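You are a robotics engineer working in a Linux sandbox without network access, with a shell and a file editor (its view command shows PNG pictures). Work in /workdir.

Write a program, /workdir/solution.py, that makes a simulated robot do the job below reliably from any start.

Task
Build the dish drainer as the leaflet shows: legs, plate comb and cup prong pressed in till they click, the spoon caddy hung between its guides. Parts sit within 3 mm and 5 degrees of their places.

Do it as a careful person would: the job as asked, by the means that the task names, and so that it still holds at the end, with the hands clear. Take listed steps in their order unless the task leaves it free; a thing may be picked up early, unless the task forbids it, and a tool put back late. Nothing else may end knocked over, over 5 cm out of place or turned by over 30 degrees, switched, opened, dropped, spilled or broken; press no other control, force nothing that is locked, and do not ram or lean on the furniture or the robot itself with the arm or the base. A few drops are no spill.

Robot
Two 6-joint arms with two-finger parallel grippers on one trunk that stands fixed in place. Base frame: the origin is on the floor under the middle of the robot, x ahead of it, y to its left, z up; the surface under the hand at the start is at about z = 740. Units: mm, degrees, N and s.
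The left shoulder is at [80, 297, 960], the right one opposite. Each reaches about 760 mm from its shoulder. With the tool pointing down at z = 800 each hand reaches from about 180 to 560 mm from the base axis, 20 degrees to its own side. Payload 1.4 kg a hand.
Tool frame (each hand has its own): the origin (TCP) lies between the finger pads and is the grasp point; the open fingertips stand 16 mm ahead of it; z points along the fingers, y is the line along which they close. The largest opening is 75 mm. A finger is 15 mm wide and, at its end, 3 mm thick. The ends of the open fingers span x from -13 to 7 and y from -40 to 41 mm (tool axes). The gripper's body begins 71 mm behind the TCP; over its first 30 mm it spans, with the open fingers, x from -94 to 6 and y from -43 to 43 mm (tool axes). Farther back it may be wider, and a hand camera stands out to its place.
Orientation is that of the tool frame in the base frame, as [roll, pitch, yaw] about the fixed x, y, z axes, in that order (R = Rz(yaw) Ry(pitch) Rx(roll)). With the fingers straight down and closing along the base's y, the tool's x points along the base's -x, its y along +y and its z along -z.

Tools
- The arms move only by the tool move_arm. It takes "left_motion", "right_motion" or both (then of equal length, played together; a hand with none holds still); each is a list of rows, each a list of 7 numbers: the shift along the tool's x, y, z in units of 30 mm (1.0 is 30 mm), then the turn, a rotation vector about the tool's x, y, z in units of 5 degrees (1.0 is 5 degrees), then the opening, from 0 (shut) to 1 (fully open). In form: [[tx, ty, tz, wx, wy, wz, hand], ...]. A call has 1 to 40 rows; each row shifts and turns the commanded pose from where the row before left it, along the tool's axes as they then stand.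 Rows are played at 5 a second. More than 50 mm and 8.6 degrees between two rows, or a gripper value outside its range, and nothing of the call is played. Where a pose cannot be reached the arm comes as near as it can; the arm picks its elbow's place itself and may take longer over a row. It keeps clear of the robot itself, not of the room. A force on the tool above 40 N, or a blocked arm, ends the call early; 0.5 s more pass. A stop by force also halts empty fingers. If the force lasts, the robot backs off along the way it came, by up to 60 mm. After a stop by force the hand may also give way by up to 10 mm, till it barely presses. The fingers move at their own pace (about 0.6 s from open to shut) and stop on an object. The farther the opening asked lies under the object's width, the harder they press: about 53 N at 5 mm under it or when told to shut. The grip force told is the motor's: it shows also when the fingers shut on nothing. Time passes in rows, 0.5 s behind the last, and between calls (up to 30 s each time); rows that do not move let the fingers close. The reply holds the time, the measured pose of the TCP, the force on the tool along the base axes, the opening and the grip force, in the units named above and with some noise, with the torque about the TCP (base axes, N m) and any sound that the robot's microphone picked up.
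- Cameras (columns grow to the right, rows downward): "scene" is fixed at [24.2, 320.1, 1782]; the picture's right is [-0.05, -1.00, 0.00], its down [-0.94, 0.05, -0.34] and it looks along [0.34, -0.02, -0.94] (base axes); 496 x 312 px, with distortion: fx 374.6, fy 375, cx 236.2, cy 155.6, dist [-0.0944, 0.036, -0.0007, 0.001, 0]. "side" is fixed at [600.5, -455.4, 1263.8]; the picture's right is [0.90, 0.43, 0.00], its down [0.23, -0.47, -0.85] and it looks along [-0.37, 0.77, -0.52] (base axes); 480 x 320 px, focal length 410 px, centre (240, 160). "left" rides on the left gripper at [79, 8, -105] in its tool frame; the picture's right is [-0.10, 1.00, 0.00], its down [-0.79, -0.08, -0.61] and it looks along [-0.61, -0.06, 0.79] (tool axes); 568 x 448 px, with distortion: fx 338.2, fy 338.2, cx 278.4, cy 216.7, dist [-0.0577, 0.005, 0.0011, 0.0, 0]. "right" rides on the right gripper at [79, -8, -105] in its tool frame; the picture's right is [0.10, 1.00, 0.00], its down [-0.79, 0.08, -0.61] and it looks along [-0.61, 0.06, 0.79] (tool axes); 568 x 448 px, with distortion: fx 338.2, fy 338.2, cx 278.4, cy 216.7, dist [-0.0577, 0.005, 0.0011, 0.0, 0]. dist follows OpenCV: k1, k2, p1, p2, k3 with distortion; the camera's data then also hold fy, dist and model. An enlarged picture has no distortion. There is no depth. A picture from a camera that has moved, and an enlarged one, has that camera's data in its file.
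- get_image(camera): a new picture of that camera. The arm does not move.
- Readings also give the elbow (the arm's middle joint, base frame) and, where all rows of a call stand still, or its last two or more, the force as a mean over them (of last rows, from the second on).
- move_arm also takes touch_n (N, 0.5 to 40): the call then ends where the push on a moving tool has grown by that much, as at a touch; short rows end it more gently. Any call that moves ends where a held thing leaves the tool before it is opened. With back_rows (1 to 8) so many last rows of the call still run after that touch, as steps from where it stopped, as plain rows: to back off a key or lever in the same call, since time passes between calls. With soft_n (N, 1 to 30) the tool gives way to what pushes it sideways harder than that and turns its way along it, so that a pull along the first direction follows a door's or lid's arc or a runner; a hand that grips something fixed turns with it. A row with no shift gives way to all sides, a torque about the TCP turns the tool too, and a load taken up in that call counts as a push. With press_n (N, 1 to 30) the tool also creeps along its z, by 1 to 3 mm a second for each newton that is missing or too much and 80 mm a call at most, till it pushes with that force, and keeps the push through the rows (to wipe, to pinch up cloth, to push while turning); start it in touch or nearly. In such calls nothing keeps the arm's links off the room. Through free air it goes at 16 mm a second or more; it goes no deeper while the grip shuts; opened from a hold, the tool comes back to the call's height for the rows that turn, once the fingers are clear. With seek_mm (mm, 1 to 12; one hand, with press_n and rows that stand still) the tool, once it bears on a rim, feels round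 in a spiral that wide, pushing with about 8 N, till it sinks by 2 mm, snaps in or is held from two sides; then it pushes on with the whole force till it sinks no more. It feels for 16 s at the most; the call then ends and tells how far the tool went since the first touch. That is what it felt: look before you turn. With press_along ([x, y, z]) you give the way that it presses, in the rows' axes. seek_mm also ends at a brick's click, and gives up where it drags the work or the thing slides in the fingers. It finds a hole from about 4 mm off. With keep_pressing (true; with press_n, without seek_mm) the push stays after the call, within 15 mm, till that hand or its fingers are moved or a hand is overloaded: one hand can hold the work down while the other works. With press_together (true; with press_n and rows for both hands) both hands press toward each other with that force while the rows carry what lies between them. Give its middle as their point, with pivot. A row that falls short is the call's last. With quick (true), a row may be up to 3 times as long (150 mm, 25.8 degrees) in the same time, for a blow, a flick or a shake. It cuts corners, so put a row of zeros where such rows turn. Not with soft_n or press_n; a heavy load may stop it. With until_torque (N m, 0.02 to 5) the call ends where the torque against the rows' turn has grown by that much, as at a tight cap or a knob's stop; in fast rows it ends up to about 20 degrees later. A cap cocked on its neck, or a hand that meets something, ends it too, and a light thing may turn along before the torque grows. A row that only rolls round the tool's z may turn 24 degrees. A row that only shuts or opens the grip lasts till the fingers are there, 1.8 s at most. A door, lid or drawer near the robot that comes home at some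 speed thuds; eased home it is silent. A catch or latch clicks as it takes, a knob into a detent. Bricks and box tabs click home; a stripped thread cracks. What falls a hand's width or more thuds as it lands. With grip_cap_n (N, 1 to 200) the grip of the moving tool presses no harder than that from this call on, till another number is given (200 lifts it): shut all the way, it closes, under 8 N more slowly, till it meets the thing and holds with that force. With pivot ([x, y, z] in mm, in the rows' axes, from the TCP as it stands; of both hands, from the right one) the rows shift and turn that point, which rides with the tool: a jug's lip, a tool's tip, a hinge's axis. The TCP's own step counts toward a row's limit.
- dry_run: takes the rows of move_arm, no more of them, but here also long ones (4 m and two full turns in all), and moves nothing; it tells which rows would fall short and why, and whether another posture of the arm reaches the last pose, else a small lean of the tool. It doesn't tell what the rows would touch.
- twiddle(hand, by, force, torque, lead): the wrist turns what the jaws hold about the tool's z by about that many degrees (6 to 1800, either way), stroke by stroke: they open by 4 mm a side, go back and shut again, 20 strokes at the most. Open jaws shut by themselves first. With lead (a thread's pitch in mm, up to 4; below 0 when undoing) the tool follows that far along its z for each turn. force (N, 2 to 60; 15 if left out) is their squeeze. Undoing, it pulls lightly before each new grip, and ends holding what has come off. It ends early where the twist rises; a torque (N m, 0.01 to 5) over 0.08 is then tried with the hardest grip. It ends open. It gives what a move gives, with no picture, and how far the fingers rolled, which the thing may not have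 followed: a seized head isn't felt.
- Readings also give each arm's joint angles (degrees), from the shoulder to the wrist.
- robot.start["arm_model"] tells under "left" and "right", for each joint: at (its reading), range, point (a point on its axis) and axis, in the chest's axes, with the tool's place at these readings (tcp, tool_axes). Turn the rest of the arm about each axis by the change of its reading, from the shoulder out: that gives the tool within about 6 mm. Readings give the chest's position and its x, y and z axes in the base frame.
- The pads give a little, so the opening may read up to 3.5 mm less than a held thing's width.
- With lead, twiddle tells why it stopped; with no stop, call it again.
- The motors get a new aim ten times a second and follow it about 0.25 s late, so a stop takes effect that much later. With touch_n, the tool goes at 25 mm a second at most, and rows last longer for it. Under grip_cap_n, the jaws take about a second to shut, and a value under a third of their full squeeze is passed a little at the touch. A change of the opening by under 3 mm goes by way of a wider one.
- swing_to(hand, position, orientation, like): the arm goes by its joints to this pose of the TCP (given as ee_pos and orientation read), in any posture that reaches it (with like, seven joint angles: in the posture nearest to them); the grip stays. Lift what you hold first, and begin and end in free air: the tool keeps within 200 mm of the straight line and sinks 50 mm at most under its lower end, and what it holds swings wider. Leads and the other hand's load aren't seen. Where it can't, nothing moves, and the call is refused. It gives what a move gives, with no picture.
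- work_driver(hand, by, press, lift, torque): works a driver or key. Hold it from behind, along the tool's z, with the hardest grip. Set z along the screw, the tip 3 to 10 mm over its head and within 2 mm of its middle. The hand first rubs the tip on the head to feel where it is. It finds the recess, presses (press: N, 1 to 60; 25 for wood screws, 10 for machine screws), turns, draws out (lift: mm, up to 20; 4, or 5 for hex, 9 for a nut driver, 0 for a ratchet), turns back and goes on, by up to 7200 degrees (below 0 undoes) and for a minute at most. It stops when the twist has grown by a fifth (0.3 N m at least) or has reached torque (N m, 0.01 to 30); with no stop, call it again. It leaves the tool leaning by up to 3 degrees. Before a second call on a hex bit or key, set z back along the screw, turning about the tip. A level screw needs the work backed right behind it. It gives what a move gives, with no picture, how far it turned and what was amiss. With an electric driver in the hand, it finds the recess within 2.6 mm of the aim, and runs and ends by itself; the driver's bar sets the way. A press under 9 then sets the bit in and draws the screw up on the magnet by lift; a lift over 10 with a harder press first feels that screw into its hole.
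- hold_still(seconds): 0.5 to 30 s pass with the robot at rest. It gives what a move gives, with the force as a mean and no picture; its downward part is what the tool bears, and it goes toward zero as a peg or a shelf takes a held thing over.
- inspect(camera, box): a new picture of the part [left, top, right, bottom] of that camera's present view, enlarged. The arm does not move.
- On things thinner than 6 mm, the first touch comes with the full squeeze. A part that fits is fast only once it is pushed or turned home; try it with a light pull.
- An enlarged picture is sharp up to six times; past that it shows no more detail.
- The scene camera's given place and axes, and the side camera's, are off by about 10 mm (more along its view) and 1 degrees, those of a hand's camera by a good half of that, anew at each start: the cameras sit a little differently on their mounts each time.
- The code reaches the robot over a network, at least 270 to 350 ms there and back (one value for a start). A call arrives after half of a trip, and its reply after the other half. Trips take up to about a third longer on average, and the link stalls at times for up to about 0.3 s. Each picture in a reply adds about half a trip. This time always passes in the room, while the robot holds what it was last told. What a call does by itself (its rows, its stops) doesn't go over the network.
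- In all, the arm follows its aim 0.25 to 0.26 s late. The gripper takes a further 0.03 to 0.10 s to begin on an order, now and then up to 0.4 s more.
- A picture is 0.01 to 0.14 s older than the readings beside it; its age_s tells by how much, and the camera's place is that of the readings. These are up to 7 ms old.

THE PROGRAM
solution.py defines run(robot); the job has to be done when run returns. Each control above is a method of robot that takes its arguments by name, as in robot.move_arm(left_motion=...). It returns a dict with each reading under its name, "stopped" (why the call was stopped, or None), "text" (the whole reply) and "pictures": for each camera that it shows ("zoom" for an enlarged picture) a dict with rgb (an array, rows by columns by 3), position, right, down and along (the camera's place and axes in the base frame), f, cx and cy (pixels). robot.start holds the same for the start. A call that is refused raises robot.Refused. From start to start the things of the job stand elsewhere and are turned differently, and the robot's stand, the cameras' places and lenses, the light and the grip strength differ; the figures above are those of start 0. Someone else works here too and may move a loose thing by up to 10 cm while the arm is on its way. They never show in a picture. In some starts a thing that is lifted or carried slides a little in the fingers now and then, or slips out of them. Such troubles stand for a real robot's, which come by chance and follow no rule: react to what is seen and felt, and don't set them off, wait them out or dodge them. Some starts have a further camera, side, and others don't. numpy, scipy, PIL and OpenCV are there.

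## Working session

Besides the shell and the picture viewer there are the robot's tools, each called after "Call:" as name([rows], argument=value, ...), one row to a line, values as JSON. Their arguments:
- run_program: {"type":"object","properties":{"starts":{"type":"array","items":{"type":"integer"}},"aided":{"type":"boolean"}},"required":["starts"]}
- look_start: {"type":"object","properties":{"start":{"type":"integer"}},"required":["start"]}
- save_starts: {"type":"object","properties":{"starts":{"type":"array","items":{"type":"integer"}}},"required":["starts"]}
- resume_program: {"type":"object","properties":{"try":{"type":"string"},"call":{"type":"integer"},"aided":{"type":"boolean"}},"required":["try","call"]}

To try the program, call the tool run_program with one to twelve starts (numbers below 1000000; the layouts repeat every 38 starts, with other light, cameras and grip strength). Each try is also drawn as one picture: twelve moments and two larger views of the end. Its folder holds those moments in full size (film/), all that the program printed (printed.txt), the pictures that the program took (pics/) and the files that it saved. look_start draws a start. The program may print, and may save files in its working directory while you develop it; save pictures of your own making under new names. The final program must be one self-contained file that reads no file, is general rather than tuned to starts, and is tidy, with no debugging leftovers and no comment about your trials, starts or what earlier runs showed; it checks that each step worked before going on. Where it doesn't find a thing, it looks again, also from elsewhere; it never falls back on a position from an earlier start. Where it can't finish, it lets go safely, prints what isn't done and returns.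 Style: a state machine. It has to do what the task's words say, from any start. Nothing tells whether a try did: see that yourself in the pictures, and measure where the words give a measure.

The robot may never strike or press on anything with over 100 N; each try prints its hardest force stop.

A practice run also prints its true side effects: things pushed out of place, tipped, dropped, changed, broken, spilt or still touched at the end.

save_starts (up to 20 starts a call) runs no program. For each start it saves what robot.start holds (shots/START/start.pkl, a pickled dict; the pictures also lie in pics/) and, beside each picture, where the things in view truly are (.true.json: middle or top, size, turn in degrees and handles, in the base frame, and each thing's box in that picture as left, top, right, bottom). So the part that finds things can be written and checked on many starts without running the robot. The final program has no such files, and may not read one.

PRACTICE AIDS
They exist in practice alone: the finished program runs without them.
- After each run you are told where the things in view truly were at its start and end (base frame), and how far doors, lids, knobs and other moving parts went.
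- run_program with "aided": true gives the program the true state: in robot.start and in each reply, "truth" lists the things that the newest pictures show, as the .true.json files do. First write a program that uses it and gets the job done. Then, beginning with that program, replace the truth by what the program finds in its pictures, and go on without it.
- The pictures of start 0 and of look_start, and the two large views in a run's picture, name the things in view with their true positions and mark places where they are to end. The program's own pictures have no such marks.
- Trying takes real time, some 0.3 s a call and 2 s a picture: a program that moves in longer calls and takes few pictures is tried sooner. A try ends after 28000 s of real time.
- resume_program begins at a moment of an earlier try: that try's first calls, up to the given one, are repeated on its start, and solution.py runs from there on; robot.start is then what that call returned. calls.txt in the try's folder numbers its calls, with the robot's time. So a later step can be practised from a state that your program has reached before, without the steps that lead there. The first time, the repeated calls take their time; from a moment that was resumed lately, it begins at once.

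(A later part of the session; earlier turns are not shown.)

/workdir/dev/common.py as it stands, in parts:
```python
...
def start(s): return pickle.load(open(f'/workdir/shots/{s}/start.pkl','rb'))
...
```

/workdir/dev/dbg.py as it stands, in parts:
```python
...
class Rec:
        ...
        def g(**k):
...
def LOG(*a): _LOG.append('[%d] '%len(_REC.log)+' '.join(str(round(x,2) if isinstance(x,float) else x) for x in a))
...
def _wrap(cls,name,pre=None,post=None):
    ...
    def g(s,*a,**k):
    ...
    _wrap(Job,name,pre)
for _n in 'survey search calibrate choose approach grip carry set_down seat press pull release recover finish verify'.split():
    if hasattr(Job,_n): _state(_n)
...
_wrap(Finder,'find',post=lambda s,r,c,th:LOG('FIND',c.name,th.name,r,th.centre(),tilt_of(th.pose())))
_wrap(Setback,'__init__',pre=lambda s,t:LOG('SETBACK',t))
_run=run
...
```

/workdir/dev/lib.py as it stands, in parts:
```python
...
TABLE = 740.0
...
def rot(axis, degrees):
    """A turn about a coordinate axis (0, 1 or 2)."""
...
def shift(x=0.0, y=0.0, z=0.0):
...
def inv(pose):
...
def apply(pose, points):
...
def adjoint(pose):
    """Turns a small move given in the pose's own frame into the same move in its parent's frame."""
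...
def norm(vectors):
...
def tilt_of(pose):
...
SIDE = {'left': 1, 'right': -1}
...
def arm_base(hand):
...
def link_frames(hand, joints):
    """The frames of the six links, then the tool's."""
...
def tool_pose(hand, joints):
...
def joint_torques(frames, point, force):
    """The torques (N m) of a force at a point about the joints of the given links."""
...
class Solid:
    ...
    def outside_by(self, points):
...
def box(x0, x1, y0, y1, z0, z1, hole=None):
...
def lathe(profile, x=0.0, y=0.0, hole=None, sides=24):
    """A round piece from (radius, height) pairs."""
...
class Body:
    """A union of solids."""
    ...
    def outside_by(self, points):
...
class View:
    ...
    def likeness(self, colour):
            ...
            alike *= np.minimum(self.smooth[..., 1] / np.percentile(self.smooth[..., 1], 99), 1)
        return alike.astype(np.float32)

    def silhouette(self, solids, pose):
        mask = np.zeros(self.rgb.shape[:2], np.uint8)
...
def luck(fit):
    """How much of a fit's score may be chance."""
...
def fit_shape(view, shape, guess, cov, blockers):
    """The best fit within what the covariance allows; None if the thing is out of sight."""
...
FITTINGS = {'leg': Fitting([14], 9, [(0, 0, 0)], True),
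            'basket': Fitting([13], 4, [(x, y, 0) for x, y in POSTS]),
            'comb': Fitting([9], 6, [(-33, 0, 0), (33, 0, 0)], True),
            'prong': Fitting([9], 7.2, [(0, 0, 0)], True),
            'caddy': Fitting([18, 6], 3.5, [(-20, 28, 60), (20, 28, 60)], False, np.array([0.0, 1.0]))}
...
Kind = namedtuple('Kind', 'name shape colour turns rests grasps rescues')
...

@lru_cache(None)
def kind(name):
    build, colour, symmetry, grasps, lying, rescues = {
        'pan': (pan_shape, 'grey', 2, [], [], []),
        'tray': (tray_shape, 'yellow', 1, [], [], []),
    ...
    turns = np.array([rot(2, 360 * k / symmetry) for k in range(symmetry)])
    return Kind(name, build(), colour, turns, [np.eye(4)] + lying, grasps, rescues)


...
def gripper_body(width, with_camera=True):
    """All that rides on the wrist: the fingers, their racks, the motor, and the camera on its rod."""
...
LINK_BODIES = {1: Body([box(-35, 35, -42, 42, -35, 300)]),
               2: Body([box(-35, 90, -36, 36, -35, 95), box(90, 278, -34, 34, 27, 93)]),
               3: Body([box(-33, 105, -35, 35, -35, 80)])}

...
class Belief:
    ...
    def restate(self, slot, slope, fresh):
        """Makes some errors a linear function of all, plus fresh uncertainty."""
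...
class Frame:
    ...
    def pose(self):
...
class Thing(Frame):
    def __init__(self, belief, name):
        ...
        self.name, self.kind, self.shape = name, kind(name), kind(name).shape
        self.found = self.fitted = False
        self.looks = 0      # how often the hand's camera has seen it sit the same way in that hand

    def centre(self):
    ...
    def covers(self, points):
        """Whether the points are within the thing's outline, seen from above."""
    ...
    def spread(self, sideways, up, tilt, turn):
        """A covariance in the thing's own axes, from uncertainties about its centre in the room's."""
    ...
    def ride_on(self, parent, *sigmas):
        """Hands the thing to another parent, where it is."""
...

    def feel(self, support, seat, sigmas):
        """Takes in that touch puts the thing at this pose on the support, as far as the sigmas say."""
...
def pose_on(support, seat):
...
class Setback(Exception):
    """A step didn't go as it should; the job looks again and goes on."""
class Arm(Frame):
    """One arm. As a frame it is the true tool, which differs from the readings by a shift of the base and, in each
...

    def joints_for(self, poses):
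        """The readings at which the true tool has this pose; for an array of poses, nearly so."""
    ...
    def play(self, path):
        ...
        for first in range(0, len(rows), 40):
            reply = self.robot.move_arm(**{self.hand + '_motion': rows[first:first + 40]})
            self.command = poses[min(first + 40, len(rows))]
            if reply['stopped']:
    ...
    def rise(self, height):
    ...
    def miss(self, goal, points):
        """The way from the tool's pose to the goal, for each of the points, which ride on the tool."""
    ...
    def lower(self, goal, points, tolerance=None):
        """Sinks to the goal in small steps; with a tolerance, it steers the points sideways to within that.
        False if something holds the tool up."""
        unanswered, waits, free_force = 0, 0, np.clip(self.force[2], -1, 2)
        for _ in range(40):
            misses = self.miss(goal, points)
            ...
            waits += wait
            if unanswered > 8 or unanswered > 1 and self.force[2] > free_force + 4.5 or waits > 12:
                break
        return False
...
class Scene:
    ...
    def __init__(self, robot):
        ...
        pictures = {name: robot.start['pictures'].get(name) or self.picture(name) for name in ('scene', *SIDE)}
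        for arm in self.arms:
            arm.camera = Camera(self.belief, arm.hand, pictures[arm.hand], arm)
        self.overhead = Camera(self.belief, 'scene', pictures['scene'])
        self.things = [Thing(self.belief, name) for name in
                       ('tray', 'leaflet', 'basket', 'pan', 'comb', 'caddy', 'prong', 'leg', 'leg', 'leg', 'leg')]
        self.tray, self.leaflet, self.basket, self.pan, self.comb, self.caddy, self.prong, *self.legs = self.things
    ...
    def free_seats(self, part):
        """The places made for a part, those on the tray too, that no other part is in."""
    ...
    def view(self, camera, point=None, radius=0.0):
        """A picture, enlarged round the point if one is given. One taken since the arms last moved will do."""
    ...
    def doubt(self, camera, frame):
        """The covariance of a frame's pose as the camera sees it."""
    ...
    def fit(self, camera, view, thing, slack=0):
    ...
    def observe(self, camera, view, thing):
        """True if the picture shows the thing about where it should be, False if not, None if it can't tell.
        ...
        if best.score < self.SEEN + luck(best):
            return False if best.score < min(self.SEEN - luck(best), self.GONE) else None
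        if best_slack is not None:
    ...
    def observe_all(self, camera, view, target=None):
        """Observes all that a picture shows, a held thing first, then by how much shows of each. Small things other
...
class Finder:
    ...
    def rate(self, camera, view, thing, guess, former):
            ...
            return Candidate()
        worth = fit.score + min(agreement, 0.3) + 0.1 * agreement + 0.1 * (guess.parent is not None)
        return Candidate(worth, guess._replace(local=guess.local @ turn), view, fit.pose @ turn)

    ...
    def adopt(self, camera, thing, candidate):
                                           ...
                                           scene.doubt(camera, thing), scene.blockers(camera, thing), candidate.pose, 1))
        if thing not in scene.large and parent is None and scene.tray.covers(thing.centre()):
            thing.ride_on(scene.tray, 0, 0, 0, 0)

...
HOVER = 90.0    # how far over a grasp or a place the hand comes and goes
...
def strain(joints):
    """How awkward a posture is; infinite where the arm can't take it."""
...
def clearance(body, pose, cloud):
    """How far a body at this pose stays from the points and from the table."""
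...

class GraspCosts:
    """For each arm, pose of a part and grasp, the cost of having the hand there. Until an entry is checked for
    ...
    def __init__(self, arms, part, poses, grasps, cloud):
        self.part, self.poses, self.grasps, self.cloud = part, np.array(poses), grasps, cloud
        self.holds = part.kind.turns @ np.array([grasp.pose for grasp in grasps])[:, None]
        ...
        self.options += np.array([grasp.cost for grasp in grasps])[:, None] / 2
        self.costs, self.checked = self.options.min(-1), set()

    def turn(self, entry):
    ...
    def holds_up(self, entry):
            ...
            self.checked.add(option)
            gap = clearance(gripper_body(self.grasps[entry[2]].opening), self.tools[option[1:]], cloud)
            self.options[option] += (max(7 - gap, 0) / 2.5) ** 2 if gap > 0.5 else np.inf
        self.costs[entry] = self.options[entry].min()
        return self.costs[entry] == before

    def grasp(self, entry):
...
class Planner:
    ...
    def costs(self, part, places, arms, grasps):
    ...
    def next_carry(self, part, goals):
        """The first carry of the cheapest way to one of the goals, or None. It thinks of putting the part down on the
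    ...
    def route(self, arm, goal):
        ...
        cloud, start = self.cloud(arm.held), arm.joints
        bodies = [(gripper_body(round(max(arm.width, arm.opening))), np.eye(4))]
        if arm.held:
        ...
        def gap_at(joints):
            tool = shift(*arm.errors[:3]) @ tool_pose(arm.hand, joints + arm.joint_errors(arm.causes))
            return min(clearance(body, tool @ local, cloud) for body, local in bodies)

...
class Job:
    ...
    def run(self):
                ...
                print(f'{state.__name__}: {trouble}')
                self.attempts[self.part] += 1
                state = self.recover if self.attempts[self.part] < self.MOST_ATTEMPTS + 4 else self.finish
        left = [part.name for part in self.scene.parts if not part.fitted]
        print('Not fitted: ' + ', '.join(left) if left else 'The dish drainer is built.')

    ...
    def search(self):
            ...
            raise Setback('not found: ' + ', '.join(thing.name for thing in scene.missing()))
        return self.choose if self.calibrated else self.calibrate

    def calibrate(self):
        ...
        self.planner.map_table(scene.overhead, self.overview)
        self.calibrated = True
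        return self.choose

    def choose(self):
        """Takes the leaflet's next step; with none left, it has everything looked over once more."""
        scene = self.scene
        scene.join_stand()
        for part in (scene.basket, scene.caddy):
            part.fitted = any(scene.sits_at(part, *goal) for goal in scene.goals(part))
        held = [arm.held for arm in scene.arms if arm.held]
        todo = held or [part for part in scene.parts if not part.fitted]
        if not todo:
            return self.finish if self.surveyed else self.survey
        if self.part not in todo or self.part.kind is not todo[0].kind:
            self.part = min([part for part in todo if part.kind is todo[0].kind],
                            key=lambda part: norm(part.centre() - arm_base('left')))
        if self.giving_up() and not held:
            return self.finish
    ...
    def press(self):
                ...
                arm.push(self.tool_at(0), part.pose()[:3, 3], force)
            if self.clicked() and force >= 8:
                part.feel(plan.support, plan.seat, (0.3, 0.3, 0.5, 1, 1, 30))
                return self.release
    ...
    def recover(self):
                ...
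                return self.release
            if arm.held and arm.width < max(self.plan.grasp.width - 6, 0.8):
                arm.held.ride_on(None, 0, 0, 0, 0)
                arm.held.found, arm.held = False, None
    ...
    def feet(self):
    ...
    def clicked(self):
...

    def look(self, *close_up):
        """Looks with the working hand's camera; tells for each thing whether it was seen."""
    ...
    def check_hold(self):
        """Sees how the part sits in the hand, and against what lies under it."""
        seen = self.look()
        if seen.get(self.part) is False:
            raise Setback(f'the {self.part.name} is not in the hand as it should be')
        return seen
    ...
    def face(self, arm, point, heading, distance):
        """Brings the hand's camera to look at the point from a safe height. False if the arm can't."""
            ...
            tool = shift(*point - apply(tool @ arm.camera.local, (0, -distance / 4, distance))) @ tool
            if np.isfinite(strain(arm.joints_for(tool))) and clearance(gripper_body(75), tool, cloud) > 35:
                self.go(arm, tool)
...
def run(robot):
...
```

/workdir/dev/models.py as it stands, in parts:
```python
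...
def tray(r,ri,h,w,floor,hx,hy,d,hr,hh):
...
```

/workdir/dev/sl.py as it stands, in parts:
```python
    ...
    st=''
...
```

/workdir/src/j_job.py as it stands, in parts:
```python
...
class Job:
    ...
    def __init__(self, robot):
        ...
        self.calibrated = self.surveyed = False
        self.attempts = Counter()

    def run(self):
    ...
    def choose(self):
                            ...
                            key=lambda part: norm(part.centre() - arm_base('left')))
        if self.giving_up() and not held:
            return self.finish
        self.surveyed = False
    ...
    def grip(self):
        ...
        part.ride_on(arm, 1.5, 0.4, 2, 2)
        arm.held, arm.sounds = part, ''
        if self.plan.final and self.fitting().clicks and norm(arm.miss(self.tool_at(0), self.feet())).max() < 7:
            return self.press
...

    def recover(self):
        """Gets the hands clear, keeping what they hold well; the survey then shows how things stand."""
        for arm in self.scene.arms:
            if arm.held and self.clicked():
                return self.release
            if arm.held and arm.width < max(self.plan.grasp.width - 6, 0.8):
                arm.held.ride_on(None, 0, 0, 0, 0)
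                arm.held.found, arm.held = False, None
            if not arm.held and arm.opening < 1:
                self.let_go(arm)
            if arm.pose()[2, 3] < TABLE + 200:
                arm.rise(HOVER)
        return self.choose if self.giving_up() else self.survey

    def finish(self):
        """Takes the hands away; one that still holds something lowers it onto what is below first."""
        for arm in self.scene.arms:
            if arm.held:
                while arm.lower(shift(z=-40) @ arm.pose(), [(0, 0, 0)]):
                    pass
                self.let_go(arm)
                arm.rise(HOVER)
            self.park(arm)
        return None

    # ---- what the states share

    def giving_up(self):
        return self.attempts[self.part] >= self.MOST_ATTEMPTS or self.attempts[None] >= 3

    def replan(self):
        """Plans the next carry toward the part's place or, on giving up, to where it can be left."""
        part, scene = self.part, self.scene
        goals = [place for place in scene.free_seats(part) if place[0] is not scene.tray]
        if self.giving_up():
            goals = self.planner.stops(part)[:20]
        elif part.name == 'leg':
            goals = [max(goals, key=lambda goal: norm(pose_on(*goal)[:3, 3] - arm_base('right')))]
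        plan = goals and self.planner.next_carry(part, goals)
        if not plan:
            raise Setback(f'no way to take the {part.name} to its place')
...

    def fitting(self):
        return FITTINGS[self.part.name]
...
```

```bash
cd /workdir/dev; cat mo.py; cat shw.py; python mo.py 018_start58 2 0.6 516 570
```

```text
"""mo.py run cols scale n1 n2 ... [crop=x0,y0,x1,y1]  -> /tmp/m.jpg"""
import sys
from common import *
run,cols,sc=sys.argv[1],int(sys.argv[2]),float(sys.argv[3]);a=sys.argv[4:];c=None
if a[-1].startswith('crop'): c=list(map(int,a.pop()[5:].split(',')))
d=run if run.startswith('/') else glob.glob(f'/workdir/runs/{run}')[0]
ims=[]
for n in a:
    im=cv2.imread(f'{d}/ov_{int(n):03d}.jpg')[...,::-1]
    if c: im=im[c[1]:c[3],c[0]:c[2]]
    ims.append(label(cv2.resize(im,None,fx=sc,fy=sc,interpolation=cv2.INTER_AREA),n))
montage(ims,cols,'/tmp/m.jpg')
"""shw.py run:call:thing ... draws the fit with matched (green) / unmatched (red) points"""
import sys,numpy as np,cv2
from evs import play
from common import montage,label
def one(a):
    run,n,name=a.split(':');n=int(n)
    G,J,dec=play(run,n);S=J.scene;v=dec('V',n)
    cam=min([a.camera for a in S.arms]+[c for c in S.belief.frames if getattr(c,'name','')=='scene'],key=lambda c:np.linalg.norm(c.pose()[:3,3]-v.told[:3,3]))
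    th=next(t for t in S.things if t.name==name and (t.holder() or name!='leg'))
    f=S.fit(cam,v,th,th.spread(2,2,3,3) if th.holder() else th.spread(2,.2,.1,1))
    m=G['Match'](v,th.shape,f.pose,S.blockers(cam,th));m.find_edges(4);g,l=m.residuals(f.pose,1.)
    lo=np.maximum(m.pixels.min(0)-8,0).astype(int);hi=(m.pixels.max(0)+8).astype(int);k=min(950/(hi-lo)[0],700/(hi-lo)[1])
    im=cv2.resize(v.rgb[lo[1]:hi[1],lo[0]:hi[0]],None,fx=k,fy=k,interpolation=cv2.INTER_CUBIC);im=(255*(im/255.)**.7).astype(np.uint8)
    for p,w,s in zip(m.pixels,m.weight,l/m.weight):
        if w>.12: cv2.circle(im,tuple(((p-lo+.5)*k).astype(int)),1,(0,255,0) if s>.4 else (255,0,0),-1)
    return label(im,'%s %.2f'%(a,f.score))
from multiprocessing import Pool
with Pool(2) as p: montage(p.map(one,sys.argv[1:],1),2,'/tmp/m.jpg')
```

View /tmp/m.jpg

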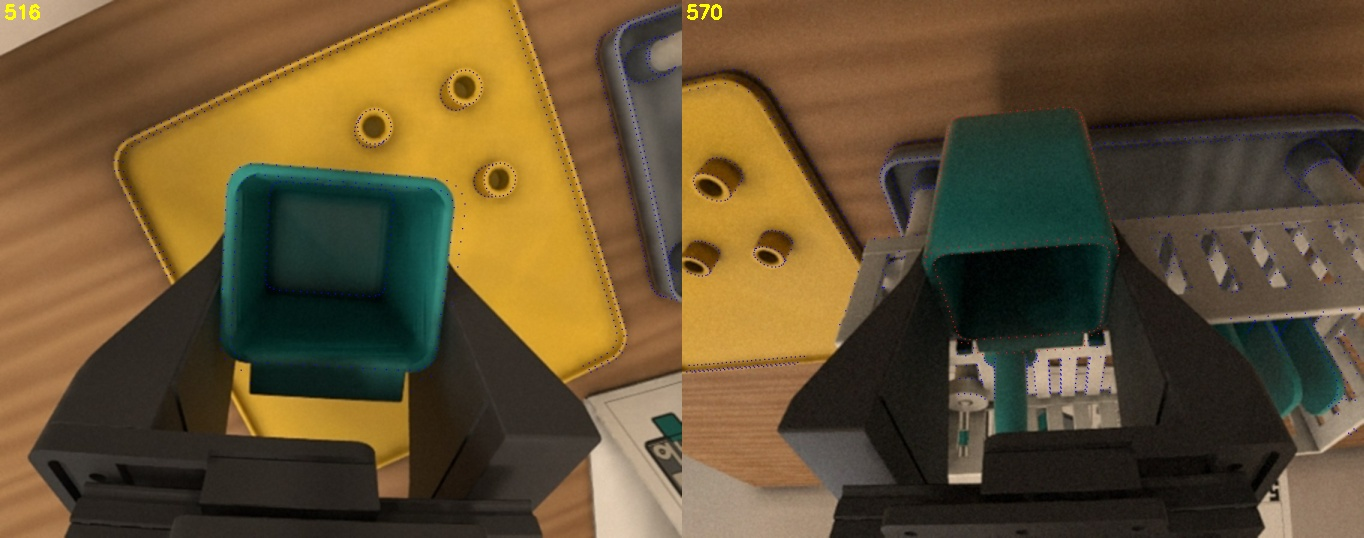

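```bash
cd /workdir/dev; python lg.py 018_start58 330 560 XX | grep "PLAN\|width\|FIND" | tail -14;  python lg.py 018_start58 505 545 caddy | grep see | cut -c1-120; python mo.py 018_start58 2 0.6 508 531
```

```text
[459] width 68.5 [-0.3 0.1 0.7]
[465] PLAN caddy right 12.83 lean 30.0 [0. 0. 30.] w 50 True [276.9 231.3 798.3]
[476] width 56.3 [-0.4 -0.1 1.3]
[477] width 68.3 [-0.4 0. 0.8]
[483] PLAN caddy right 14.03 lean 30.0 [0. 0. 30.] w 50 True [276.9 231.3 798.3]
[494] width 55.9 [-0.3 0. 2.]
[495] width 67.9 [-0.5 0. 1.]
[501] PLAN caddy right 13.84 lean 30.0 [0. 0. 45.] w 55 False [341.4 -77.9 744.]
[512] width 55.1 [0.7 0.3 0.9]
[514] PLAN caddy right 9.32 lean 30.33 [0.1 -1.4 43.6] w 56 False [341.4 -77.9 744.]
[527] width 67.0 [1. 0.4 0.5]
[529] PLAN caddy left 0.25 lean 10.0 [0. -4. 65.] w 55 True [277.1 232.1 798.3]
[541] width 55.1 [-0.6 0.6 0.1]
[543] PLAN caddy left 1.25 lean 9.46 [0.2 -4. 61.8] w 55 True [276.6 232.3 798.4]
[505] see right caddy ok 0.64/151 0.64/151 [-0. -0.2 -1. 0.3 0. 0.2] T [-22. 13.9 0.5]
[507] see right caddy ok 0.59/152 0.59/152 [-0.3 0.1 -0.1 0.1 -0. 0.1] T [-22. 14.2 0.4]
[516] see right caddy* ok 0.54/131 0.54/131 0.54/131 [-0.1 -3. 1.1 -2.8 -0.6 0.4] T [-20. 14. 4.2]
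[518] see right caddy* ok 0.44/133 0.50/141 0.62/140 [0.6 0.7 -6.7 0.6 0.2 0.1] T [-21.6 13.9 0.6]
[529] see right caddy ok 0.74/147 0.74/148 [0.1 1.8 0.9 -0.3 -0.3 -0.2] T [-20.8 14.6 0.4]
[532] see left caddy ok 0.59/166 0.61/166 [-0.5 -0.5 0.7 0.1 0.2 -0.3] T [-19.3 13.5 0.9]
[534] see left caddy ok 0.52/174 0.57/174 [-0.3 -0.2 0.4 0.1 -0.2 -0.] T [-20.1 14.2 1.2]
[536] see left caddy ok 0.48/183 0.54/182 [-2.2 1.4 0.7 0.6 0.7 -0.1] T [-20.5 14.4 1.9]
[543] see left caddy* ok 0.52/161 0.52/161 0.52/161 [0.7 -0.6 -0.2 0.2 -1. -0.5] T [-19.2 14.9 3.6]
[545] see left caddy* ?? 0.37/163 0.40/173 0.40/173 T [-16.5 16.7 1.8][ WARN:0@0.010] global loadsave.cpp:275 findDecoder imread_('/workdir/runs/018_start58/ov_508.jpg'): can't open/read file: check file path/integrity
Traceback (most recent call last):
  File "/workdir/dev/mo.py", line 9, in <module>
    im=cv2.imread(f'{d}/ov_{int(n):03d}.jpg')[...,::-1]
       ~~~~~~~~~~~~~~~~~~~~~~~~~~~~~~~~~~~~~~^^^^^^^^^^
TypeError: 'NoneType' object is not subscriptable
```

```bash
cd /workdir/dev; cat evs.py | head -60; cat replay.py | head -70; cat sub.py
```

```text
"""evs.py run... : replays the recorded events with the current lib; writes /tmp/ev_RUN/log.txt and stats.pkl"""
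import sys,os,pickle,glob
from replay import unpack
def play(run,stop=None):
    d=glob.glob('/workdir/runs/'+run)[0];G={'__name__':'x'}
    out='/tmp/ev_'+run;os.makedirs(out,exist_ok=True);os.chdir(out)
    exec(compile(open('/workdir/dev/lib.py').read()+open('/workdir/dev/dbg.py').read(),'lib','exec'),G)
    if not os.environ.get('DRAW'): G['_draw']=lambda *a:None
    rec=pickle.load(open(d+'/rec.pkl','rb'));ev=pickle.load(open(d+'/events.pkl','rb'));log=rec['log']
    from fake import Fake
    class R(Fake):
        i=0;truth=[];t=0
        log=property(lambda s:range(s.i))
        @property
        def pics(s):
            a=s.i
            while a>0 and 'camera' in log[a-1][1]: a-=1
            p={}
            while a<len(log) and 'camera' in log[a][1]:
                p.setdefault(log[a][1]['camera'],[]).extend(unpack(log[a][2])['pictures'].values());a+=1
            return {c:([] if min(z['f'] for z in v)<1.05*rec['start']['pictures'][c]['f'] else [rec['start']['pictures'][c]])+sorted(v,key=lambda z:z['f']) for c,v in p.items()}
        def __init__(s): s.start=rec['start'];s.n=0
    r=G['_REC']=R();J=G['Job'](r);S=J.scene;views={}
    def dec(k,x):
        if k=='V':
            if x not in views: views.clear();views[x]=G['View'](list(unpack(log[x-1][2])['pictures'].values())[0])
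            r.truth=log[x-1][2].get('truth') or [];return views[x]
        return S.belief.frames[x] if k=='F' else S if k=='S' else J.finder if k=='D' else x
    for i0,i1,n,a,k,flags,cmd in ev:
        if stop and i1>=stop: break
        r.i=i1;a=[dec(*x) for x in a]
        if n!='find':
            for t,f in zip(S.things,flags): t.found,t.fitted=f
        S.join_stand()
        if cmd is not None: a[0].command=cmd
        if n in('ride_on',): G['LOG']('RIDE',a[0].name)
        getattr(a[0],n)(*a[1:],**k)
    open('log.txt','w').write('\n'.join(G['_LOG'])+'\n')
    return G,J,dec
if __name__=='__main__':
    from multiprocessing import Pool
    def one(r): play(r)
    with Pool(2) as p: p.map(one,sys.argv[1:],1)
"""replay.py run : replays the run's own solution.py on its recording; saves events.pkl (for evs.py)"""
import sys,os,pickle,glob,cv2,numpy as np
def unpack(r):
    if isinstance(r,dict) and r.get('pictures'): return dict(r,pictures={k:dict(p,rgb=cv2.imdecode(p['rgb'],1)) for k,p in r['pictures'].items()})
    return r
class End(BaseException): pass
class Rep:
    class Refused(Exception): pass
    def __init__(s,d,stop=None): s.start=d['start'];s.log=d['log'];s.i=0;s.stop=stop
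    def __getattr__(s,name):
        def g(**k):
            if s.i>=len(s.log) or s.i==s.stop: raise End()
            n,kk,r=s.log[s.i];s.i+=1
            assert n==name,(s.i,n,name)
            if isinstance(r,str): raise s.Refused(r)
            return unpack(r)
        return g
def load_run(run,stop=None):
    d=glob.glob('/workdir/runs/'+run)[0];src=open(d+'/solution.py').read().split('# ---- development wrapper')[0]
    G={'__name__':'sol'};exec(compile(src,'sol','exec'),G)
    return d,G,Rep(pickle.load(open(d+'/rec.pkl','rb')),stop)
def job_at(run,stop):
    d,G,R=load_run(run,stop);J=G['Job'](R)
    try: J.run()
    except End: pass
    return G,J,R
if __name__=='__main__':
  for run in sys.argv[1:]:
    d,G,R=load_run(run);J=G['Job'](R);S=J.scene;ev=[];depth=[0]
    def enc(x):
        if isinstance(x,G['Frame']): return ('F',S.belief.frames.index(x))
        if isinstance(x,G['View']): return ('V',x.call)
        if x is S: return ('S',0)
        if x is J.finder: return ('D',0)
        return ('X',x)
    vi=G['View'].__init__
    def init(s,p): vi(s,p);s.call=R.i
    G['View'].__init__=init
    def wrap(c,n):
        f=getattr(G[c],n)
        def g(*a,**k):
            top=depth[0]==0;i0=R.i;depth[0]+=1
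            try: r=f(*a,**k)
            finally: depth[0]-=1
            if top: ev.append((i0,R.i,n,[enc(x) for x in a],k,[(t.found,t.fitted) for t in S.things],a[0].command if n=='take' else None))
            return r
        setattr(G[c],n,g)
    for c,ns in dict(Arm='take',Scene='observe_all observe see_fingers',Finder='find',Thing='ride_on feel jostle put').items():
        for n in ns.split(): wrap(c,n)
    p=G['Arm'].push;pushes=[]
    def push(a,goal,point,force):
        c0=a.command
        try: p(a,goal,point,force)
        finally:
            c=c0
            for r in R.log[R.i-1][1][a.hand+'_motion']: c=c@G['from_move'](np.r_[np.array(r[:3])*30,np.array(r[3:6])*5])
            m=G['to_move'](G['inv'](a.read_pose)@c)
            if force>10: print(run,R.i,J.part.name,force,'lean %.0f'%(180-G['tilt_of'](a.pose())),'off %.0f %.0f'%(G['norm'](m[:3]),G['norm'](m[3:])),(G['solve_joints'](a.hand,c)-a.joints).round(0),a.force,a.sounds,'BLOCKED'*bool(a.reply['stopped']))
    if os.environ.get('PUSH'): G['Arm'].push=push
    try: J.run()
    except End: pass
    pickle.dump(ev,open(d+'/events.pkl','wb'))
def sub(path,a,b,cnt=1):
    path=path if path.startswith('/') else '/workdir/src/'+path
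    s=open(path).read(); assert a in s,(path,a); assert cnt!=1 or s.count(a)==1,(path,a,s.count(a)); open(path,'w').write(s.replace(a,b))
def between(path,a,b,new):
    path='/workdir/src/'+path;s=open(path).read();i=s.index(a);j=s.index(b,i) if b else len(s);open(path,'w').write(s[:i]+new+s[j:])
```

```bash
cd /workdir/dev; cat > /tmp/a.py <<'E'
import sys,re;sys.path.insert(0,'/workdir/dev')
from replay import *
def one(run):
    d,G,R=load_run(run);J=G['Job'](R);S=J.scene;out=[]
    look=G['Job'].look;cnt={}
    def lk(s,*a):
        r=look(s,*a);p=s.part
        if not s.arm.held and p.name in('caddy','comb') and not p.fitted:
            cnt[p.name]=cnt.get(p.name,0)+1
            if cnt[p.name]<=2:
                cam=s.arm.camera;v=S.view(cam);c=G['shift'](z=p.shape.centre[2]);sc=[];l0=p.local
                for j in (0,1):
                    for k in range(4 if p.name=='caddy' else 1):
                        p.local=l0@c@G['rot'](2,90*k)@G['rot'](1,180*j)@G['inv'](c)
                        f=S.fit(cam,v,p,p.spread(3,2,3,4));sc.append(round(f.score,2))
                p.local=l0;out.append((p.name,[float(x) for x in sc]))
        return r
    G['Job'].look=lk
    try: J.run()
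    except End: pass
    return run,out
from multiprocessing import Pool
with Pool(2) as p:
    for r in p.map(one,['018_start%d'%k for k in (54,58,59,60)],1): print(r)
E
OPENBLAS_NUM_THREADS=1 python /tmp/a.py | grep -v "^grip\|^The\|^seat"
```

```text
('018_start54', [('comb', [0.84, 0.27]), ('comb', [0.81, 0.27]), ('caddy', [0.74, 0.68, 0.74, 0.68, 0.64, 0.47, 0.44, 0.26]), ('caddy', [0.73, 0.84, 0.68, 0.83, 0.81, 0.65, 0.66, 0.84])])
('018_start58', [('comb', [0.7, 0.01]), ('comb', [0.68, 0.23]), ('caddy', [0.62, 0.39, 0.32, 0.36, 0.58, 0.6, 0.61, 0.59]), ('caddy', [0.52, 0.33, 0.38, 0.34, 0.4, 0.4, 0.46, 0.34])])
('018_start59', [('comb', [0.75, 0.28]), ('comb', [0.65, 0.4]), ('caddy', [0.72, 0.43, 0.55, 0.41, 0.49, 0.47, 0.52, 0.5]), ('caddy', [0.63, 0.35, 0.51, 0.4, 0.56, 0.37, 0.49, 0.37])])
('018_start60', [('comb', [0.83, 0.35]), ('comb', [0.83, 0.18]), ('caddy', [0.69, 0.4, 0.53, 0.41, 0.49, 0.47, 0.43, 0.42]), ('caddy', [0.7, 0.37, 0.51, 0.38, 0.55, 0.43, 0.47, 0.46])])
```

```bash
cd /workdir/dev; cat > /tmp/e.py <<'E'
from sub import *
# --- trunk
sub('d_parts.py','''               3: Body([box(-33, 105, -35, 35, -35, 80)])}''','''               3: Body([box(-33, 112, -35, 35, -35, 90)])}

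# What the robot keeps its hands from: its base plate and the arms' feet.
TRUNK = Body([box(-60, 176, -440, 440, 843, 862)]
             + [lathe([(60, 862), (60, 1030)], *arm_base(hand)[:2]) for hand in SIDE])''')
sub('i_plan.py','''class GraspCosts:''','''def trunk_gap(hand, joints, opening, lifts=(0,)):
    """How far the gripper stays from the robot's trunk at these readings, and when lifted by so much from there."""
    corners = apply(tool_pose(hand, joints), gripper_body(opening).corners)
    return TRUNK.outside_by(np.vstack([corners + (0, 0, lift) for lift in lifts])).min() - 10


class GraspCosts:''')
sub('i_plan.py','''        self.part, self.poses, self.grasps, self.cloud = part, np.array(poses), grasps, cloud''','''        self.arms, self.part, self.poses, self.grasps, self.cloud = arms, part, np.array(poses), grasps, cloud''')
sub('i_plan.py','''        self.costs, self.checked = self.options.min(-1), set()
''','''        for arm, hold in part.failed_holds:
            if arm in arms:
                self.options[arms.index(arm)] += 4 * (norm((self.holds - hold) * (50, 50, 50, 1)).max(-1) < 11)
        self.costs, self.checked = self.options.min(-1), set()
''')
sub('i_plan.py','''            gap = clearance(gripper_body(self.grasps[entry[2]].opening), self.tools[option[1:]], cloud)
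            self.options[option] += (max(7 - gap, 0) / 2.5) ** 2 if gap > 0.5 else np.inf
        self.costs[entry] = self.options[entry].min()
        return self.costs[entry] == before
''','''            self.options[option] += self.tightness(self.arms[entry[0]], self.tools[option[1:]], self.grasps[entry[2]], cloud)
        self.costs[entry] = self.options[entry].min()
        return self.costs[entry] == before

    def tightness(self, arm, tool, grasp, cloud):
        """The cost of having little room; that includes the room that the command needs for pressing."""
        joints = arm.joints_for(tool)
        gap = np.min([clearance(gripper_body(grasp.opening), tool, cloud),
                      trunk_gap(arm.hand, joints, grasp.opening, np.arange(-20, HOVER + 1, 10))])
        if not gap > 0.5:
            return np.inf
        bend = joint_torques(link_frames(arm.hand, joints)[:6], tool[:3, 3], (0, 0, -1)) / arm.STIFFNESS
        cramped = FITTINGS[self.part.name].clicks and sum(trunk_gap(arm.hand, joints + force * bend, grasp.opening) < 0
                                                          for force in (5, 10, 15, 20))
        return (max(7 - gap, 0) / 2.5) ** 2 + 4 * cramped
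''')
sub('i_plan.py','''        bodies = [(gripper_body(round(max(arm.width, arm.opening))), np.eye(4))]''','''        opening = round(max(arm.width, arm.opening))
        bodies = [(gripper_body(opening), np.eye(4))]''')
sub('i_plan.py','''            return min(clearance(body, tool @ local, cloud) for body, local in bodies)''','''            return min([clearance(body, tool @ local, cloud) for body, local in bodies]
                       + [trunk_gap(arm.hand, joints, opening) * 3 + 30])''')
sub('j_job.py','''            if np.isfinite(strain(arm.joints_for(tool))) and clearance(gripper_body(75), tool, cloud) > 35:''','''            joints = arm.joints_for(tool)
            if (np.isfinite(strain(joints)) and clearance(gripper_body(75), tool, cloud) > 35
                    and trunk_gap(arm.hand, joints, 75) > 10):''')
sub('f_arm.py','''            reply = self.robot.move_arm(**{self.hand + '_motion': rows[first:first + 40]})
''','''            motion = {self.hand + '_motion': rows[first:first + 40]}
            if 'fall short' in self.robot.dry_run(**motion)['text']:
                raise Setback(f'the {self.hand} arm cannot get there')
            reply = self.robot.move_arm(**motion)
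''')
sub('f_arm.py','''        unanswered, waits, free_force = 0, 0, np.clip(self.force[2], -1, 2)
''','''        start, unanswered, waits, free_force = self.pose(), 0, 0, np.clip(self.force[2], -1, 2)
''')
sub('f_arm.py','''            if unanswered > 8 or unanswered > 1 and self.force[2] > free_force + 4.5 or waits > 12:
''','''            pushed_aside = tolerance is None and norm(self.miss(start, points).mean(0)[:2]) > 4.5
            if unanswered > (1 if pushed_aside or self.force[2] > free_force + 4.5 else 8) or waits > 12:
''')
sub('f_arm.py','''    def joints_for(self, poses):''','''    def bodies(self, camera):
        """The pieces of the arm, with their poses, that can get into a camera's view."""
        links = [] if camera is self.camera else [(body, self.links[link]) for link, body in LINK_BODIES.items()]
        return [(gripper_body(round(self.width), camera is not self.camera), self.pose())] + links

    def joints_for(self, poses):''')
sub('g_scene.py','''        for arm in self.arms:
            bodies.append((gripper_body(round(arm.width), camera is not arm.camera), arm.pose(), 0.5))
            if camera is not arm.camera:
                bodies += [(body, arm.links[link], 0) for link, body in LINK_BODIES.items()]
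''','''        bodies += [(body, pose, 0.5) for arm in self.arms for body, pose in arm.bodies(camera)]
''')
sub('g_scene.py','''            return False if best.score < min(self.SEEN - luck(best), self.GONE) else None''','''            return False if best.score < min(self.SEEN - luck(best), self.GONE - 0.05 * in_own_hand) else None''')
sub('h_find.py','''        return alike

''','''        for body, pose in (piece for arm in self.scene.arms for piece in arm.bodies(camera)):
            alike *= 1 - view.silhouette(body.solids, inv(camera.pose()) @ pose)
        return alike

''')
sub('h_find.py','''        worth = fit.score + min(agreement, 0.3) + 0.1 * agreement + 0.1 * (guess.parent is not None)
''','''        usual = 0.1 * (guess.parent is not None) - 0.04 * (tilt_of(guess.local) > 45)
        worth = fit.score + min(agreement, 0.3) + 0.1 * agreement + usual
''')
sub('h_find.py','''        if thing not in scene.large and parent is None and scene.tray.covers(thing.centre()):
            thing.ride_on(scene.tray, 0, 0, 0, 0)''','''        thing.ambiguous = parent is None and thing.name in LOOKALIKES
        if thing not in scene.large and parent is None and scene.tray.covers(thing.centre()):
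            thing.ride_on(scene.tray, 0, 0, 0, 0)

    def rate_lookalikes(self, camera, thing):
        """How much an enlarged picture speaks for each of the ways round that look alike from afar."""
        scene, seen = self.scene, inv(camera.pose()) @ thing.pose()
        view, blockers = scene.view(camera, thing.centre(), thing.shape.radius + 15), scene.blockers(camera, thing)
        cov = scene.doubt(camera, thing) + thing.spread(3, 3, 4, 4)
        fits = [fit_shape(view, thing.shape, seen @ turn, adjoint(inv(turn)) @ cov @ adjoint(inv(turn)).T, blockers)
                for turn in LOOKALIKES[thing.name]]
        return np.array([fit.score for fit in fits]) * min(fit.amount for fit in fits) if all(fits) else 0''')
sub('d_parts.py','''

@lru_cache(None)
def kind(name):''','''
# The turns after which a part looks much the same from afar.
LOOKALIKES = {'leg': [np.eye(4), shift(z=78) @ rot(1, 180)],
              'caddy': [flip @ rot(2, 90 * k) for flip in (np.eye(4), shift(z=75) @ rot(1, 180)) for k in range(4)]}


@lru_cache(None)
def kind(name):''')
sub('d_parts.py','''    return Kind(name, build(), colour, turns, [np.eye(4)] + lying, grasps, rescues)''','''    shape = build()
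    rescues = [grasp for grasp in rescues
               if gripper_body(grasp.width + 2).outside_by(apply(inv(grasp.pose), shape.cloud)).min() > 0]
    return Kind(name, shape, colour, turns, [np.eye(4)] + lying, grasps, rescues)''')
sub('e_belief.py','''        self.found = self.fitted = False
''','''        self.found = self.fitted = self.ambiguous = False
        self.failed_holds = []
''')
sub('e_belief.py','''    def feel(self''','''    def turn_over(self, turn):
        """Takes the thing to lie another way round."""
        slope = adjoint(inv(turn)) @ np.eye(len(self.belief.cov))[self.slot]
        self.local, self.ambiguous = self.local @ turn, False
        self.belief.restate(self.slot, slope, self.spread(2, 2, 3, 3))

    def feel(self''')
sub('j_job.py','''        return self.choose if self.calibrated else self.calibrate''','''        return self.examine if self.calibrated else self.calibrate''')
sub('j_job.py','''        self.calibrated = True
        return self.choose
''','''        self.calibrated = True
        return self.examine

    def examine(self):
        """Looks from several sides at a newly found part that might lie another way round."""
        scene = self.scene
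        for part in (part for part in scene.parts if part.ambiguous):
            arm, votes = min(scene.arms, key=lambda arm: (bool(arm.held), norm(part.centre() - arm_base(arm.hand)))), 0
            arm.opening = 75
            for heading in (-50, 50, 0):
                if self.face(arm, part.centre(), heading, 300):
                    scene.observe_all(arm.camera, scene.view(arm.camera), part)
                    votes += self.finder.rate_lookalikes(arm.camera, part)
            part.turn_over(LOOKALIKES[part.name][np.argmax(votes)])
            scene.observe(arm.camera, scene.view(arm.camera, part.centre(), part.shape.radius + 15), part)
        return self.choose
''')
sub('j_job.py','''        seen = self.look()
        if seen.get(self.part) is False:
''','''        if self.lost(self.arm):
            raise Setback(f'the {self.part.name} has slipped out')
        seen = self.look()
        if seen.get(self.part) is False:
''')
sub('j_job.py','''            if arm.held and arm.width < max(self.plan.grasp.width - 6, 0.8):
''','''            if self.lost(arm):
''')
sub('j_job.py','''    def look(self, *close_up):''','''    def lost(self, arm):
        return arm.held and arm.width < max(self.plan.grasp.width - 6, 0.8)

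    def look(self, *close_up):''')
sub('j_job.py','''                self.attempts[self.part] += 1
                state =''','''                self.attempts[self.part] += 1
                if state in (self.approach, self.grip, self.carry, self.set_down, self.seat, self.pull):
                    self.part.failed_holds.append((self.arm, self.plan.grasp.pose))
                state =''')
sub('j_job.py','''            if self.clicked() and force >= 8:
''','''            if self.clicked() and force >= 8 and not arm.reply['stopped']:
''')
E
PYTHONPATH=. python /tmp/e.py; python build.py lib; python - <<'E'
from lib import *
for n in ('leg','prong','comb','caddy'): print(n,len(kind(n).rescues),Counter(g.width for g in kind(n).rescues))
E
```

```text
leg 36 Counter({19: 36})
prong 25 Counter({19: 25})
comb 36 Counter({4: 23, 42: 13})
caddy 112 Counter({55: 72, 50: 40})
```

```bash
cd /workdir/dev; cat > /tmp/e.py <<'E'
from sub import *
between('j_job.py','    def recover(self):','    def fitting(self):','''    def recover(self):
        """Gets the hands clear, keeping what they hold well; the survey then shows how things stand."""
        if self.holding() and self.clicked():
            return self.release
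        if self.holding() and self.slipped_out():
            self.forget_part()
        for arm in self.scene.arms:
            if not arm.held and arm.opening < 1:
                self.let_go(arm)
            if arm.pose()[2, 3] < TABLE + 200:
                arm.rise(HOVER)
        if self.holding() and self.bad_looks >= 2:
            return self.lay_down
        return self.finish if self.giving_up() else self.survey

    def lay_down(self):
        """Puts a part that is given up, or that sits in the hand in no known way, on a free spot by touch."""
        arm, part = self.arm, self.part
        spots = self.planner.spots(part, part.kind.rests[:1], 15)
        with suppress(Setback):
            self.replan([spot for spot in spots if spot[0]] or spots)     # within a rim, nothing rolls away
            self.go(arm, self.tool_at(HOVER))
        while arm.lower(shift(z=-40) @ arm.pose(), [(0, 0, 0)]):
            pass
        self.let_go(arm)
        self.forget_part()
        return self.recover

    def finish(self):
        """Takes the hands away, empty."""
        if self.holding():
            return self.lay_down
        for arm in self.scene.arms:
            self.park(arm)
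        return None

    # ---- what the states share

    def giving_up(self):
        return self.attempts[self.part] >= self.MOST_ATTEMPTS or self.attempts[None] >= 3

    def holding(self):
        return any(arm.held for arm in self.scene.arms)

    def replan(self, goals=None):
        """Plans the next carry toward one of the goals, which are the part's free places unless given."""
        part, scene = self.part, self.scene
        if goals is None:
            goals = [place for place in scene.free_seats(part) if place[0] is not scene.tray]
            if part.name == 'leg':
                goals = sorted(goals, key=lambda goal: norm(pose_on(*goal)[:3, 3] - arm_base('right')))[-1:]
        plan = goals and self.planner.next_carry(part, goals)
        if not plan:
            raise Setback(f'no way to take the {part.name} to its place')
        self.plan, self.arm = plan, plan.arm

''')
between('j_job.py','    def lost(self, arm):','    def look(self, *','''    def slipped_out(self):
        return self.arm.width < max(self.plan.grasp.width - 6, 0.8)

    def forget_part(self):
        self.part.ride_on(None, 0, 0, 0, 0)
        self.part.found, self.arm.held = False, None

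''')
sub('j_job.py','''        if self.lost(self.arm):
            raise Setback(f'the {self.part.name} has slipped out')
        seen = self.look()
        if seen.get(self.part) is False:
''','''        if self.slipped_out():
            raise Setback(f'the {self.part.name} has slipped out')
        seen = self.look()
        self.bad_looks = self.bad_looks + 1 if seen.get(self.part) is False else 0
        if self.bad_looks:
''')
sub('j_job.py','''        self.attempts = Counter()
''','''        self.attempts, self.bad_looks = Counter(), 0
''')
sub('j_job.py','''        if self.giving_up() and not held:
''','''        if self.giving_up():
''')
sub('j_job.py','''        arm.held, arm.sounds = part, ''
''','''        arm.held, arm.sounds, self.bad_looks = part, '', 0
''')
sub('/workdir/dev/dbg.py',"finish verify'","finish examine lay_down'")
sub('/workdir/dev/dbg.py',"        def g(**k):\n            if len","        def g(**k):\n            if name=='dry_run':\n                r=f(**k)\n                if 'every row' not in r['text']: s.log.append((name,k,r));LOG('DRY',r['text'])\n                return r\n            if len")
sub('/workdir/dev/dbg.py',"_wrap(Setback,","_wrap(Finder,'rate_lookalikes',post=lambda s,r,c,th:LOG('LOOKALIKES',th.name,r))\n_wrap(Setback,")
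sub('/workdir/dev/replay.py',"        def g(**k):\n            if s.i>=","        def g(**k):\n            if name=='dry_run' and not(s.i<len(s.log) and s.log[s.i][0]==name): return dict(text='')\n            if s.i>=")
E
PYTHONPATH=. python /tmp/e.py; cat > drop.py <<'E'
# ---- test harness: lets parts go at random moments of lifting or carrying
_DROPS={}
_play=Arm.play
def _dplay(a,path):
    J=_J[0] if _J else None;st=next((l.split()[2] for l in _LOG[::-1] if ' STATE ' in l),'')
    if not _DROPS:
        rng=np.random.default_rng(int(abs(a.robot.start['left_ee_pos'][0]*10+a.robot.start['left_ee_pos'][1]*1000)))
        for n in ('leg','basket','comb','prong','caddy'): _DROPS[n]=(rng.choice(['grip','grip','carry']),rng.uniform(.15,1)) if rng.random()<DROP_P.get(n,0) else None
    d=a.held and _DROPS.get(a.held.name)
    if d and d[0]==st and len(path)>3:
        _DROPS[a.held.name]=None;k=max(1,min(int(d[1]*len(path)),len(path)-1));_play(a,path[:k])
        LOG('DROP',a.held.name,a.held.centre());_SUM.append('{drop %s z%.0f}'%(st,a.held.pose()[2,3]-740))
        a.robot._r.move_arm(**{a.hand+'_motion':[[0]*6+[min((a.width+7)/75,1)]]*4})
        path=list(path[k:])+[path[-1]]*3
    _play(a,path)
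Arm.play=_dplay
DROP_P=dict(leg=.5,basket=.3,comb=.5,prong=.5,caddy=.5)
E
python build.py dbg.py drop.py; cat t_plan.py | head -50
```

```text
import sys,time
from fake import *
def setup(s):
    S=Scene(Fake(start(s),{}))
    for t in truth(s):
        n=t['name'].split()[-1];th=next((x for x in S.things if x.name==n and not x.found),None)
        if th and n!='leg': th.put(None,shift(*t['centre'][:2],t['foot_top_z'][0])@rot(2,t['yaw'])@shift(y=-4*(n=='caddy')),1,1,1,1)
    for l,h in zip(S.legs,HOLDERS): l.put(S.tray,h,1,1,1,1)
    if not S.leaflet.found: S.leaflet.put(None,shift(S.pan.pose()[0,3]+275,S.pan.pose()[1,3],740)@rot(2,-90),1,1,1,1)
    P=Planner(S)
    if all(t.found for t in S.things): P.map_table(S.overhead,S.overhead.lens);return S,P
def go(S,P,part,goals,c=None):
    o=part.name[:3]
    for i in range(5):
        c=c or P.next_carry(part,goals)
        if c is None: return o+' NONE!!'
        o+=' %s%.0f/%d'%(c.arm.hand[0],c.cost,c.grasp.width);part.put(c.support,c.seat,1,1,1,1)
        if c.final: part.fitted=True;return o
        o+='@%s'%(c.support.name if c.support else 'table');c=None
if __name__=='__main__':
  for s in map(int,sys.argv[1:]) if sys.argv[1:] else range(38):
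    r=setup(s)
    if not r: print(s,'incomplete');continue
    S,P=r;t=time.time();out=[]
    for g in sorted(S.goals(S.legs[0]),key=lambda g:-norm(pose_on(*g)[:3,3]-arm_base('right'))):
        leg=min([l for l in S.legs if not l.fitted],key=lambda l:norm(l.centre()-arm_base('left')));out.append(go(S,P,leg,[g]))
    for part in [S.basket]+S.inserts:
        if S.goals(part): out.append(go(S,P,part,S.goals(part)))
    print(s,', '.join(out),'%.0fs'%(time.time()-t))
```

```bash
cd /workdir/dev; export OPENBLAS_NUM_THREADS=1; (python t_plan.py $(seq 0 18) > /tmp/p1 2>&1 &  python t_plan.py $(seq 19 37) > /tmp/p2 2>&1; wait); cat /tmp/p1 /tmp/p2 | sed 's/leg //g; s/\/19//g'
```

```text
0 l0, l0, l0, l1, bas l2/3, com l1/40, pro l1, cad l4/2 0s
1 l0, l0, r0, r0, bas l1/3, com r4/4, pro r3, cad r4/2 0s
2 l0, l1, r2, r0, bas l1/3, com r12/4@table l0/40, pro r2, cad r10/55@table l1/55 1s
3 l1, l2, l2, r0, bas l2/3, com r18/4@table l3/40, pro r2, cad r2/55 1s
4 l1, r2, r1, r0, bas l0/3, com r7/4, pro r1, cad r10/55@table l1/55 1s
5 l0, l0, l0, l0, bas l2/3, com l5/4, pro l3, cad r10/55@table l1/55 1s
6 l0, l0, l0, l0, bas l2/3, com l3/40, pro l2, cad l2/2 0s
7 l0, l0, l0, l0, bas l1/3, com l4/4, pro l1, cad r10/55@tray l1/55 1s
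8 l0, l1, l1, r0, bas l2/3, com r15/4@table l2/4, pro r3, cad r2/55 1s
9 l1, l3, r1, r0, bas l2/3, com r17/4@table l2/40, pro r1, cad r11/55@table l2/55 2s
10 l1, l1, l0, l0, bas l2/3, com l3/40, pro l7, cad l3/2 0s
11 l0, l1, l0, r0, bas l0/3, com l12/4, pro r0, cad r11/55@table l2/55 1s
12 l0, l1, r1, r0, bas l2/3, com r19/4@tray l6/40, pro r2, cad r15/55@tray l6/55 1s
13 l0, l2, r0, r0, bas l1/3, com r18/4@table r5/40, pro r0, cad r1/55 1s
14 l0, l0, l1, r0, bas l1/3, com l11/4, pro r1, cad l11/55 0s
15 l0, l0, l0, r0, bas l2/3, com l9/4, pro r8@table l0, cad r9/55@table l1/55 3s
16 l0, l0, r1, r0, bas l2/3, com l6/40, pro r0, cad l5/55 0s
17 l0, l0, l2, r0, bas l2/3, com l1/40, pro l2, cad l1/2 0s
18 l1, l2, l3, r0, bas l2/3, com r13/4@table l0/40, pro r9@table l1, cad r12/2@table l3/2 3s
19 l0, l1, l0, l0, bas l0/3, com l8/4, pro l3, cad l3/55 0s
20 l0, l0, l0, l0, bas l1/3, com l2/40, pro l1, cad l1/55 0s
21 l0, l0, l0, r0, bas l1/3, com l6/4, pro l8, cad r9/55@table l0/55 1s
22 l0, l1, l0, l6, bas l1/3, com l2/40, pro r2, cad r10/55@table l1/55 1s
23 l0, l1, r0, r0, bas l0/3, com r5/4, pro r0, cad r9/55@table l1/2 1s
24 l2, r3, r1, r0, bas l3/3, com r14/4@table l2/40, pro r1, cad r9/55@table l1/2 1s
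25 l1, l0, l0, l1, bas l3/3, com l10/4, pro r8@table l0, cad r9/55@table l1/55 2s
26 l0, l0, l0, r0, bas l2/3, com l5/40, pro r2, cad r4/2 0s
27 l1, l0, l1, l2, bas l1/3, com r12/4@table l0/40, pro r9@table l0, cad r10/55@table l1/55 3s
28 l0, l2, r0, r0, bas l5/3, com r16/4@table l2/4, pro r0, cad r2/55 1s
29 l0, l1, l1, r0, bas l0/3, com r6/4, pro r4, cad r2/55 0s
30 l0, l0, l0, r1, bas l1/3, com l8/4, pro r8@table l0, cad l5/55 2s
31 l2, l2, l2, r0, bas l2/3, com r8/4, pro r10@table l1, cad r11/55 2s
32 l0, l1, l0, r0, bas l0/3, com l6/40, pro r2, cad r10/55@table l1/55 1s
33 l0, l0, l0, r0, bas l0/3, com l10/4, pro r2, cad r10/55@table l1/55 1s
34 l0, l1, r2, r0, bas l1/3, com r7/4, pro r8@table l0, cad r3/2 2s
35 l2, l2, l2, r1, bas l1/3, com r12/4@table l0/40, pro r9@table l1, cad r5/55 2s
36 l0, l0, l1, r0, bas l2/3, com r8/4, pro r8@table l0, cad r9/55@table l1/55 4s
37 l1, l1, l1, r1, bas l1/3, com r14/4@table l0/40, pro r10@table l0, cad r10/2@table l1/2 2s
```

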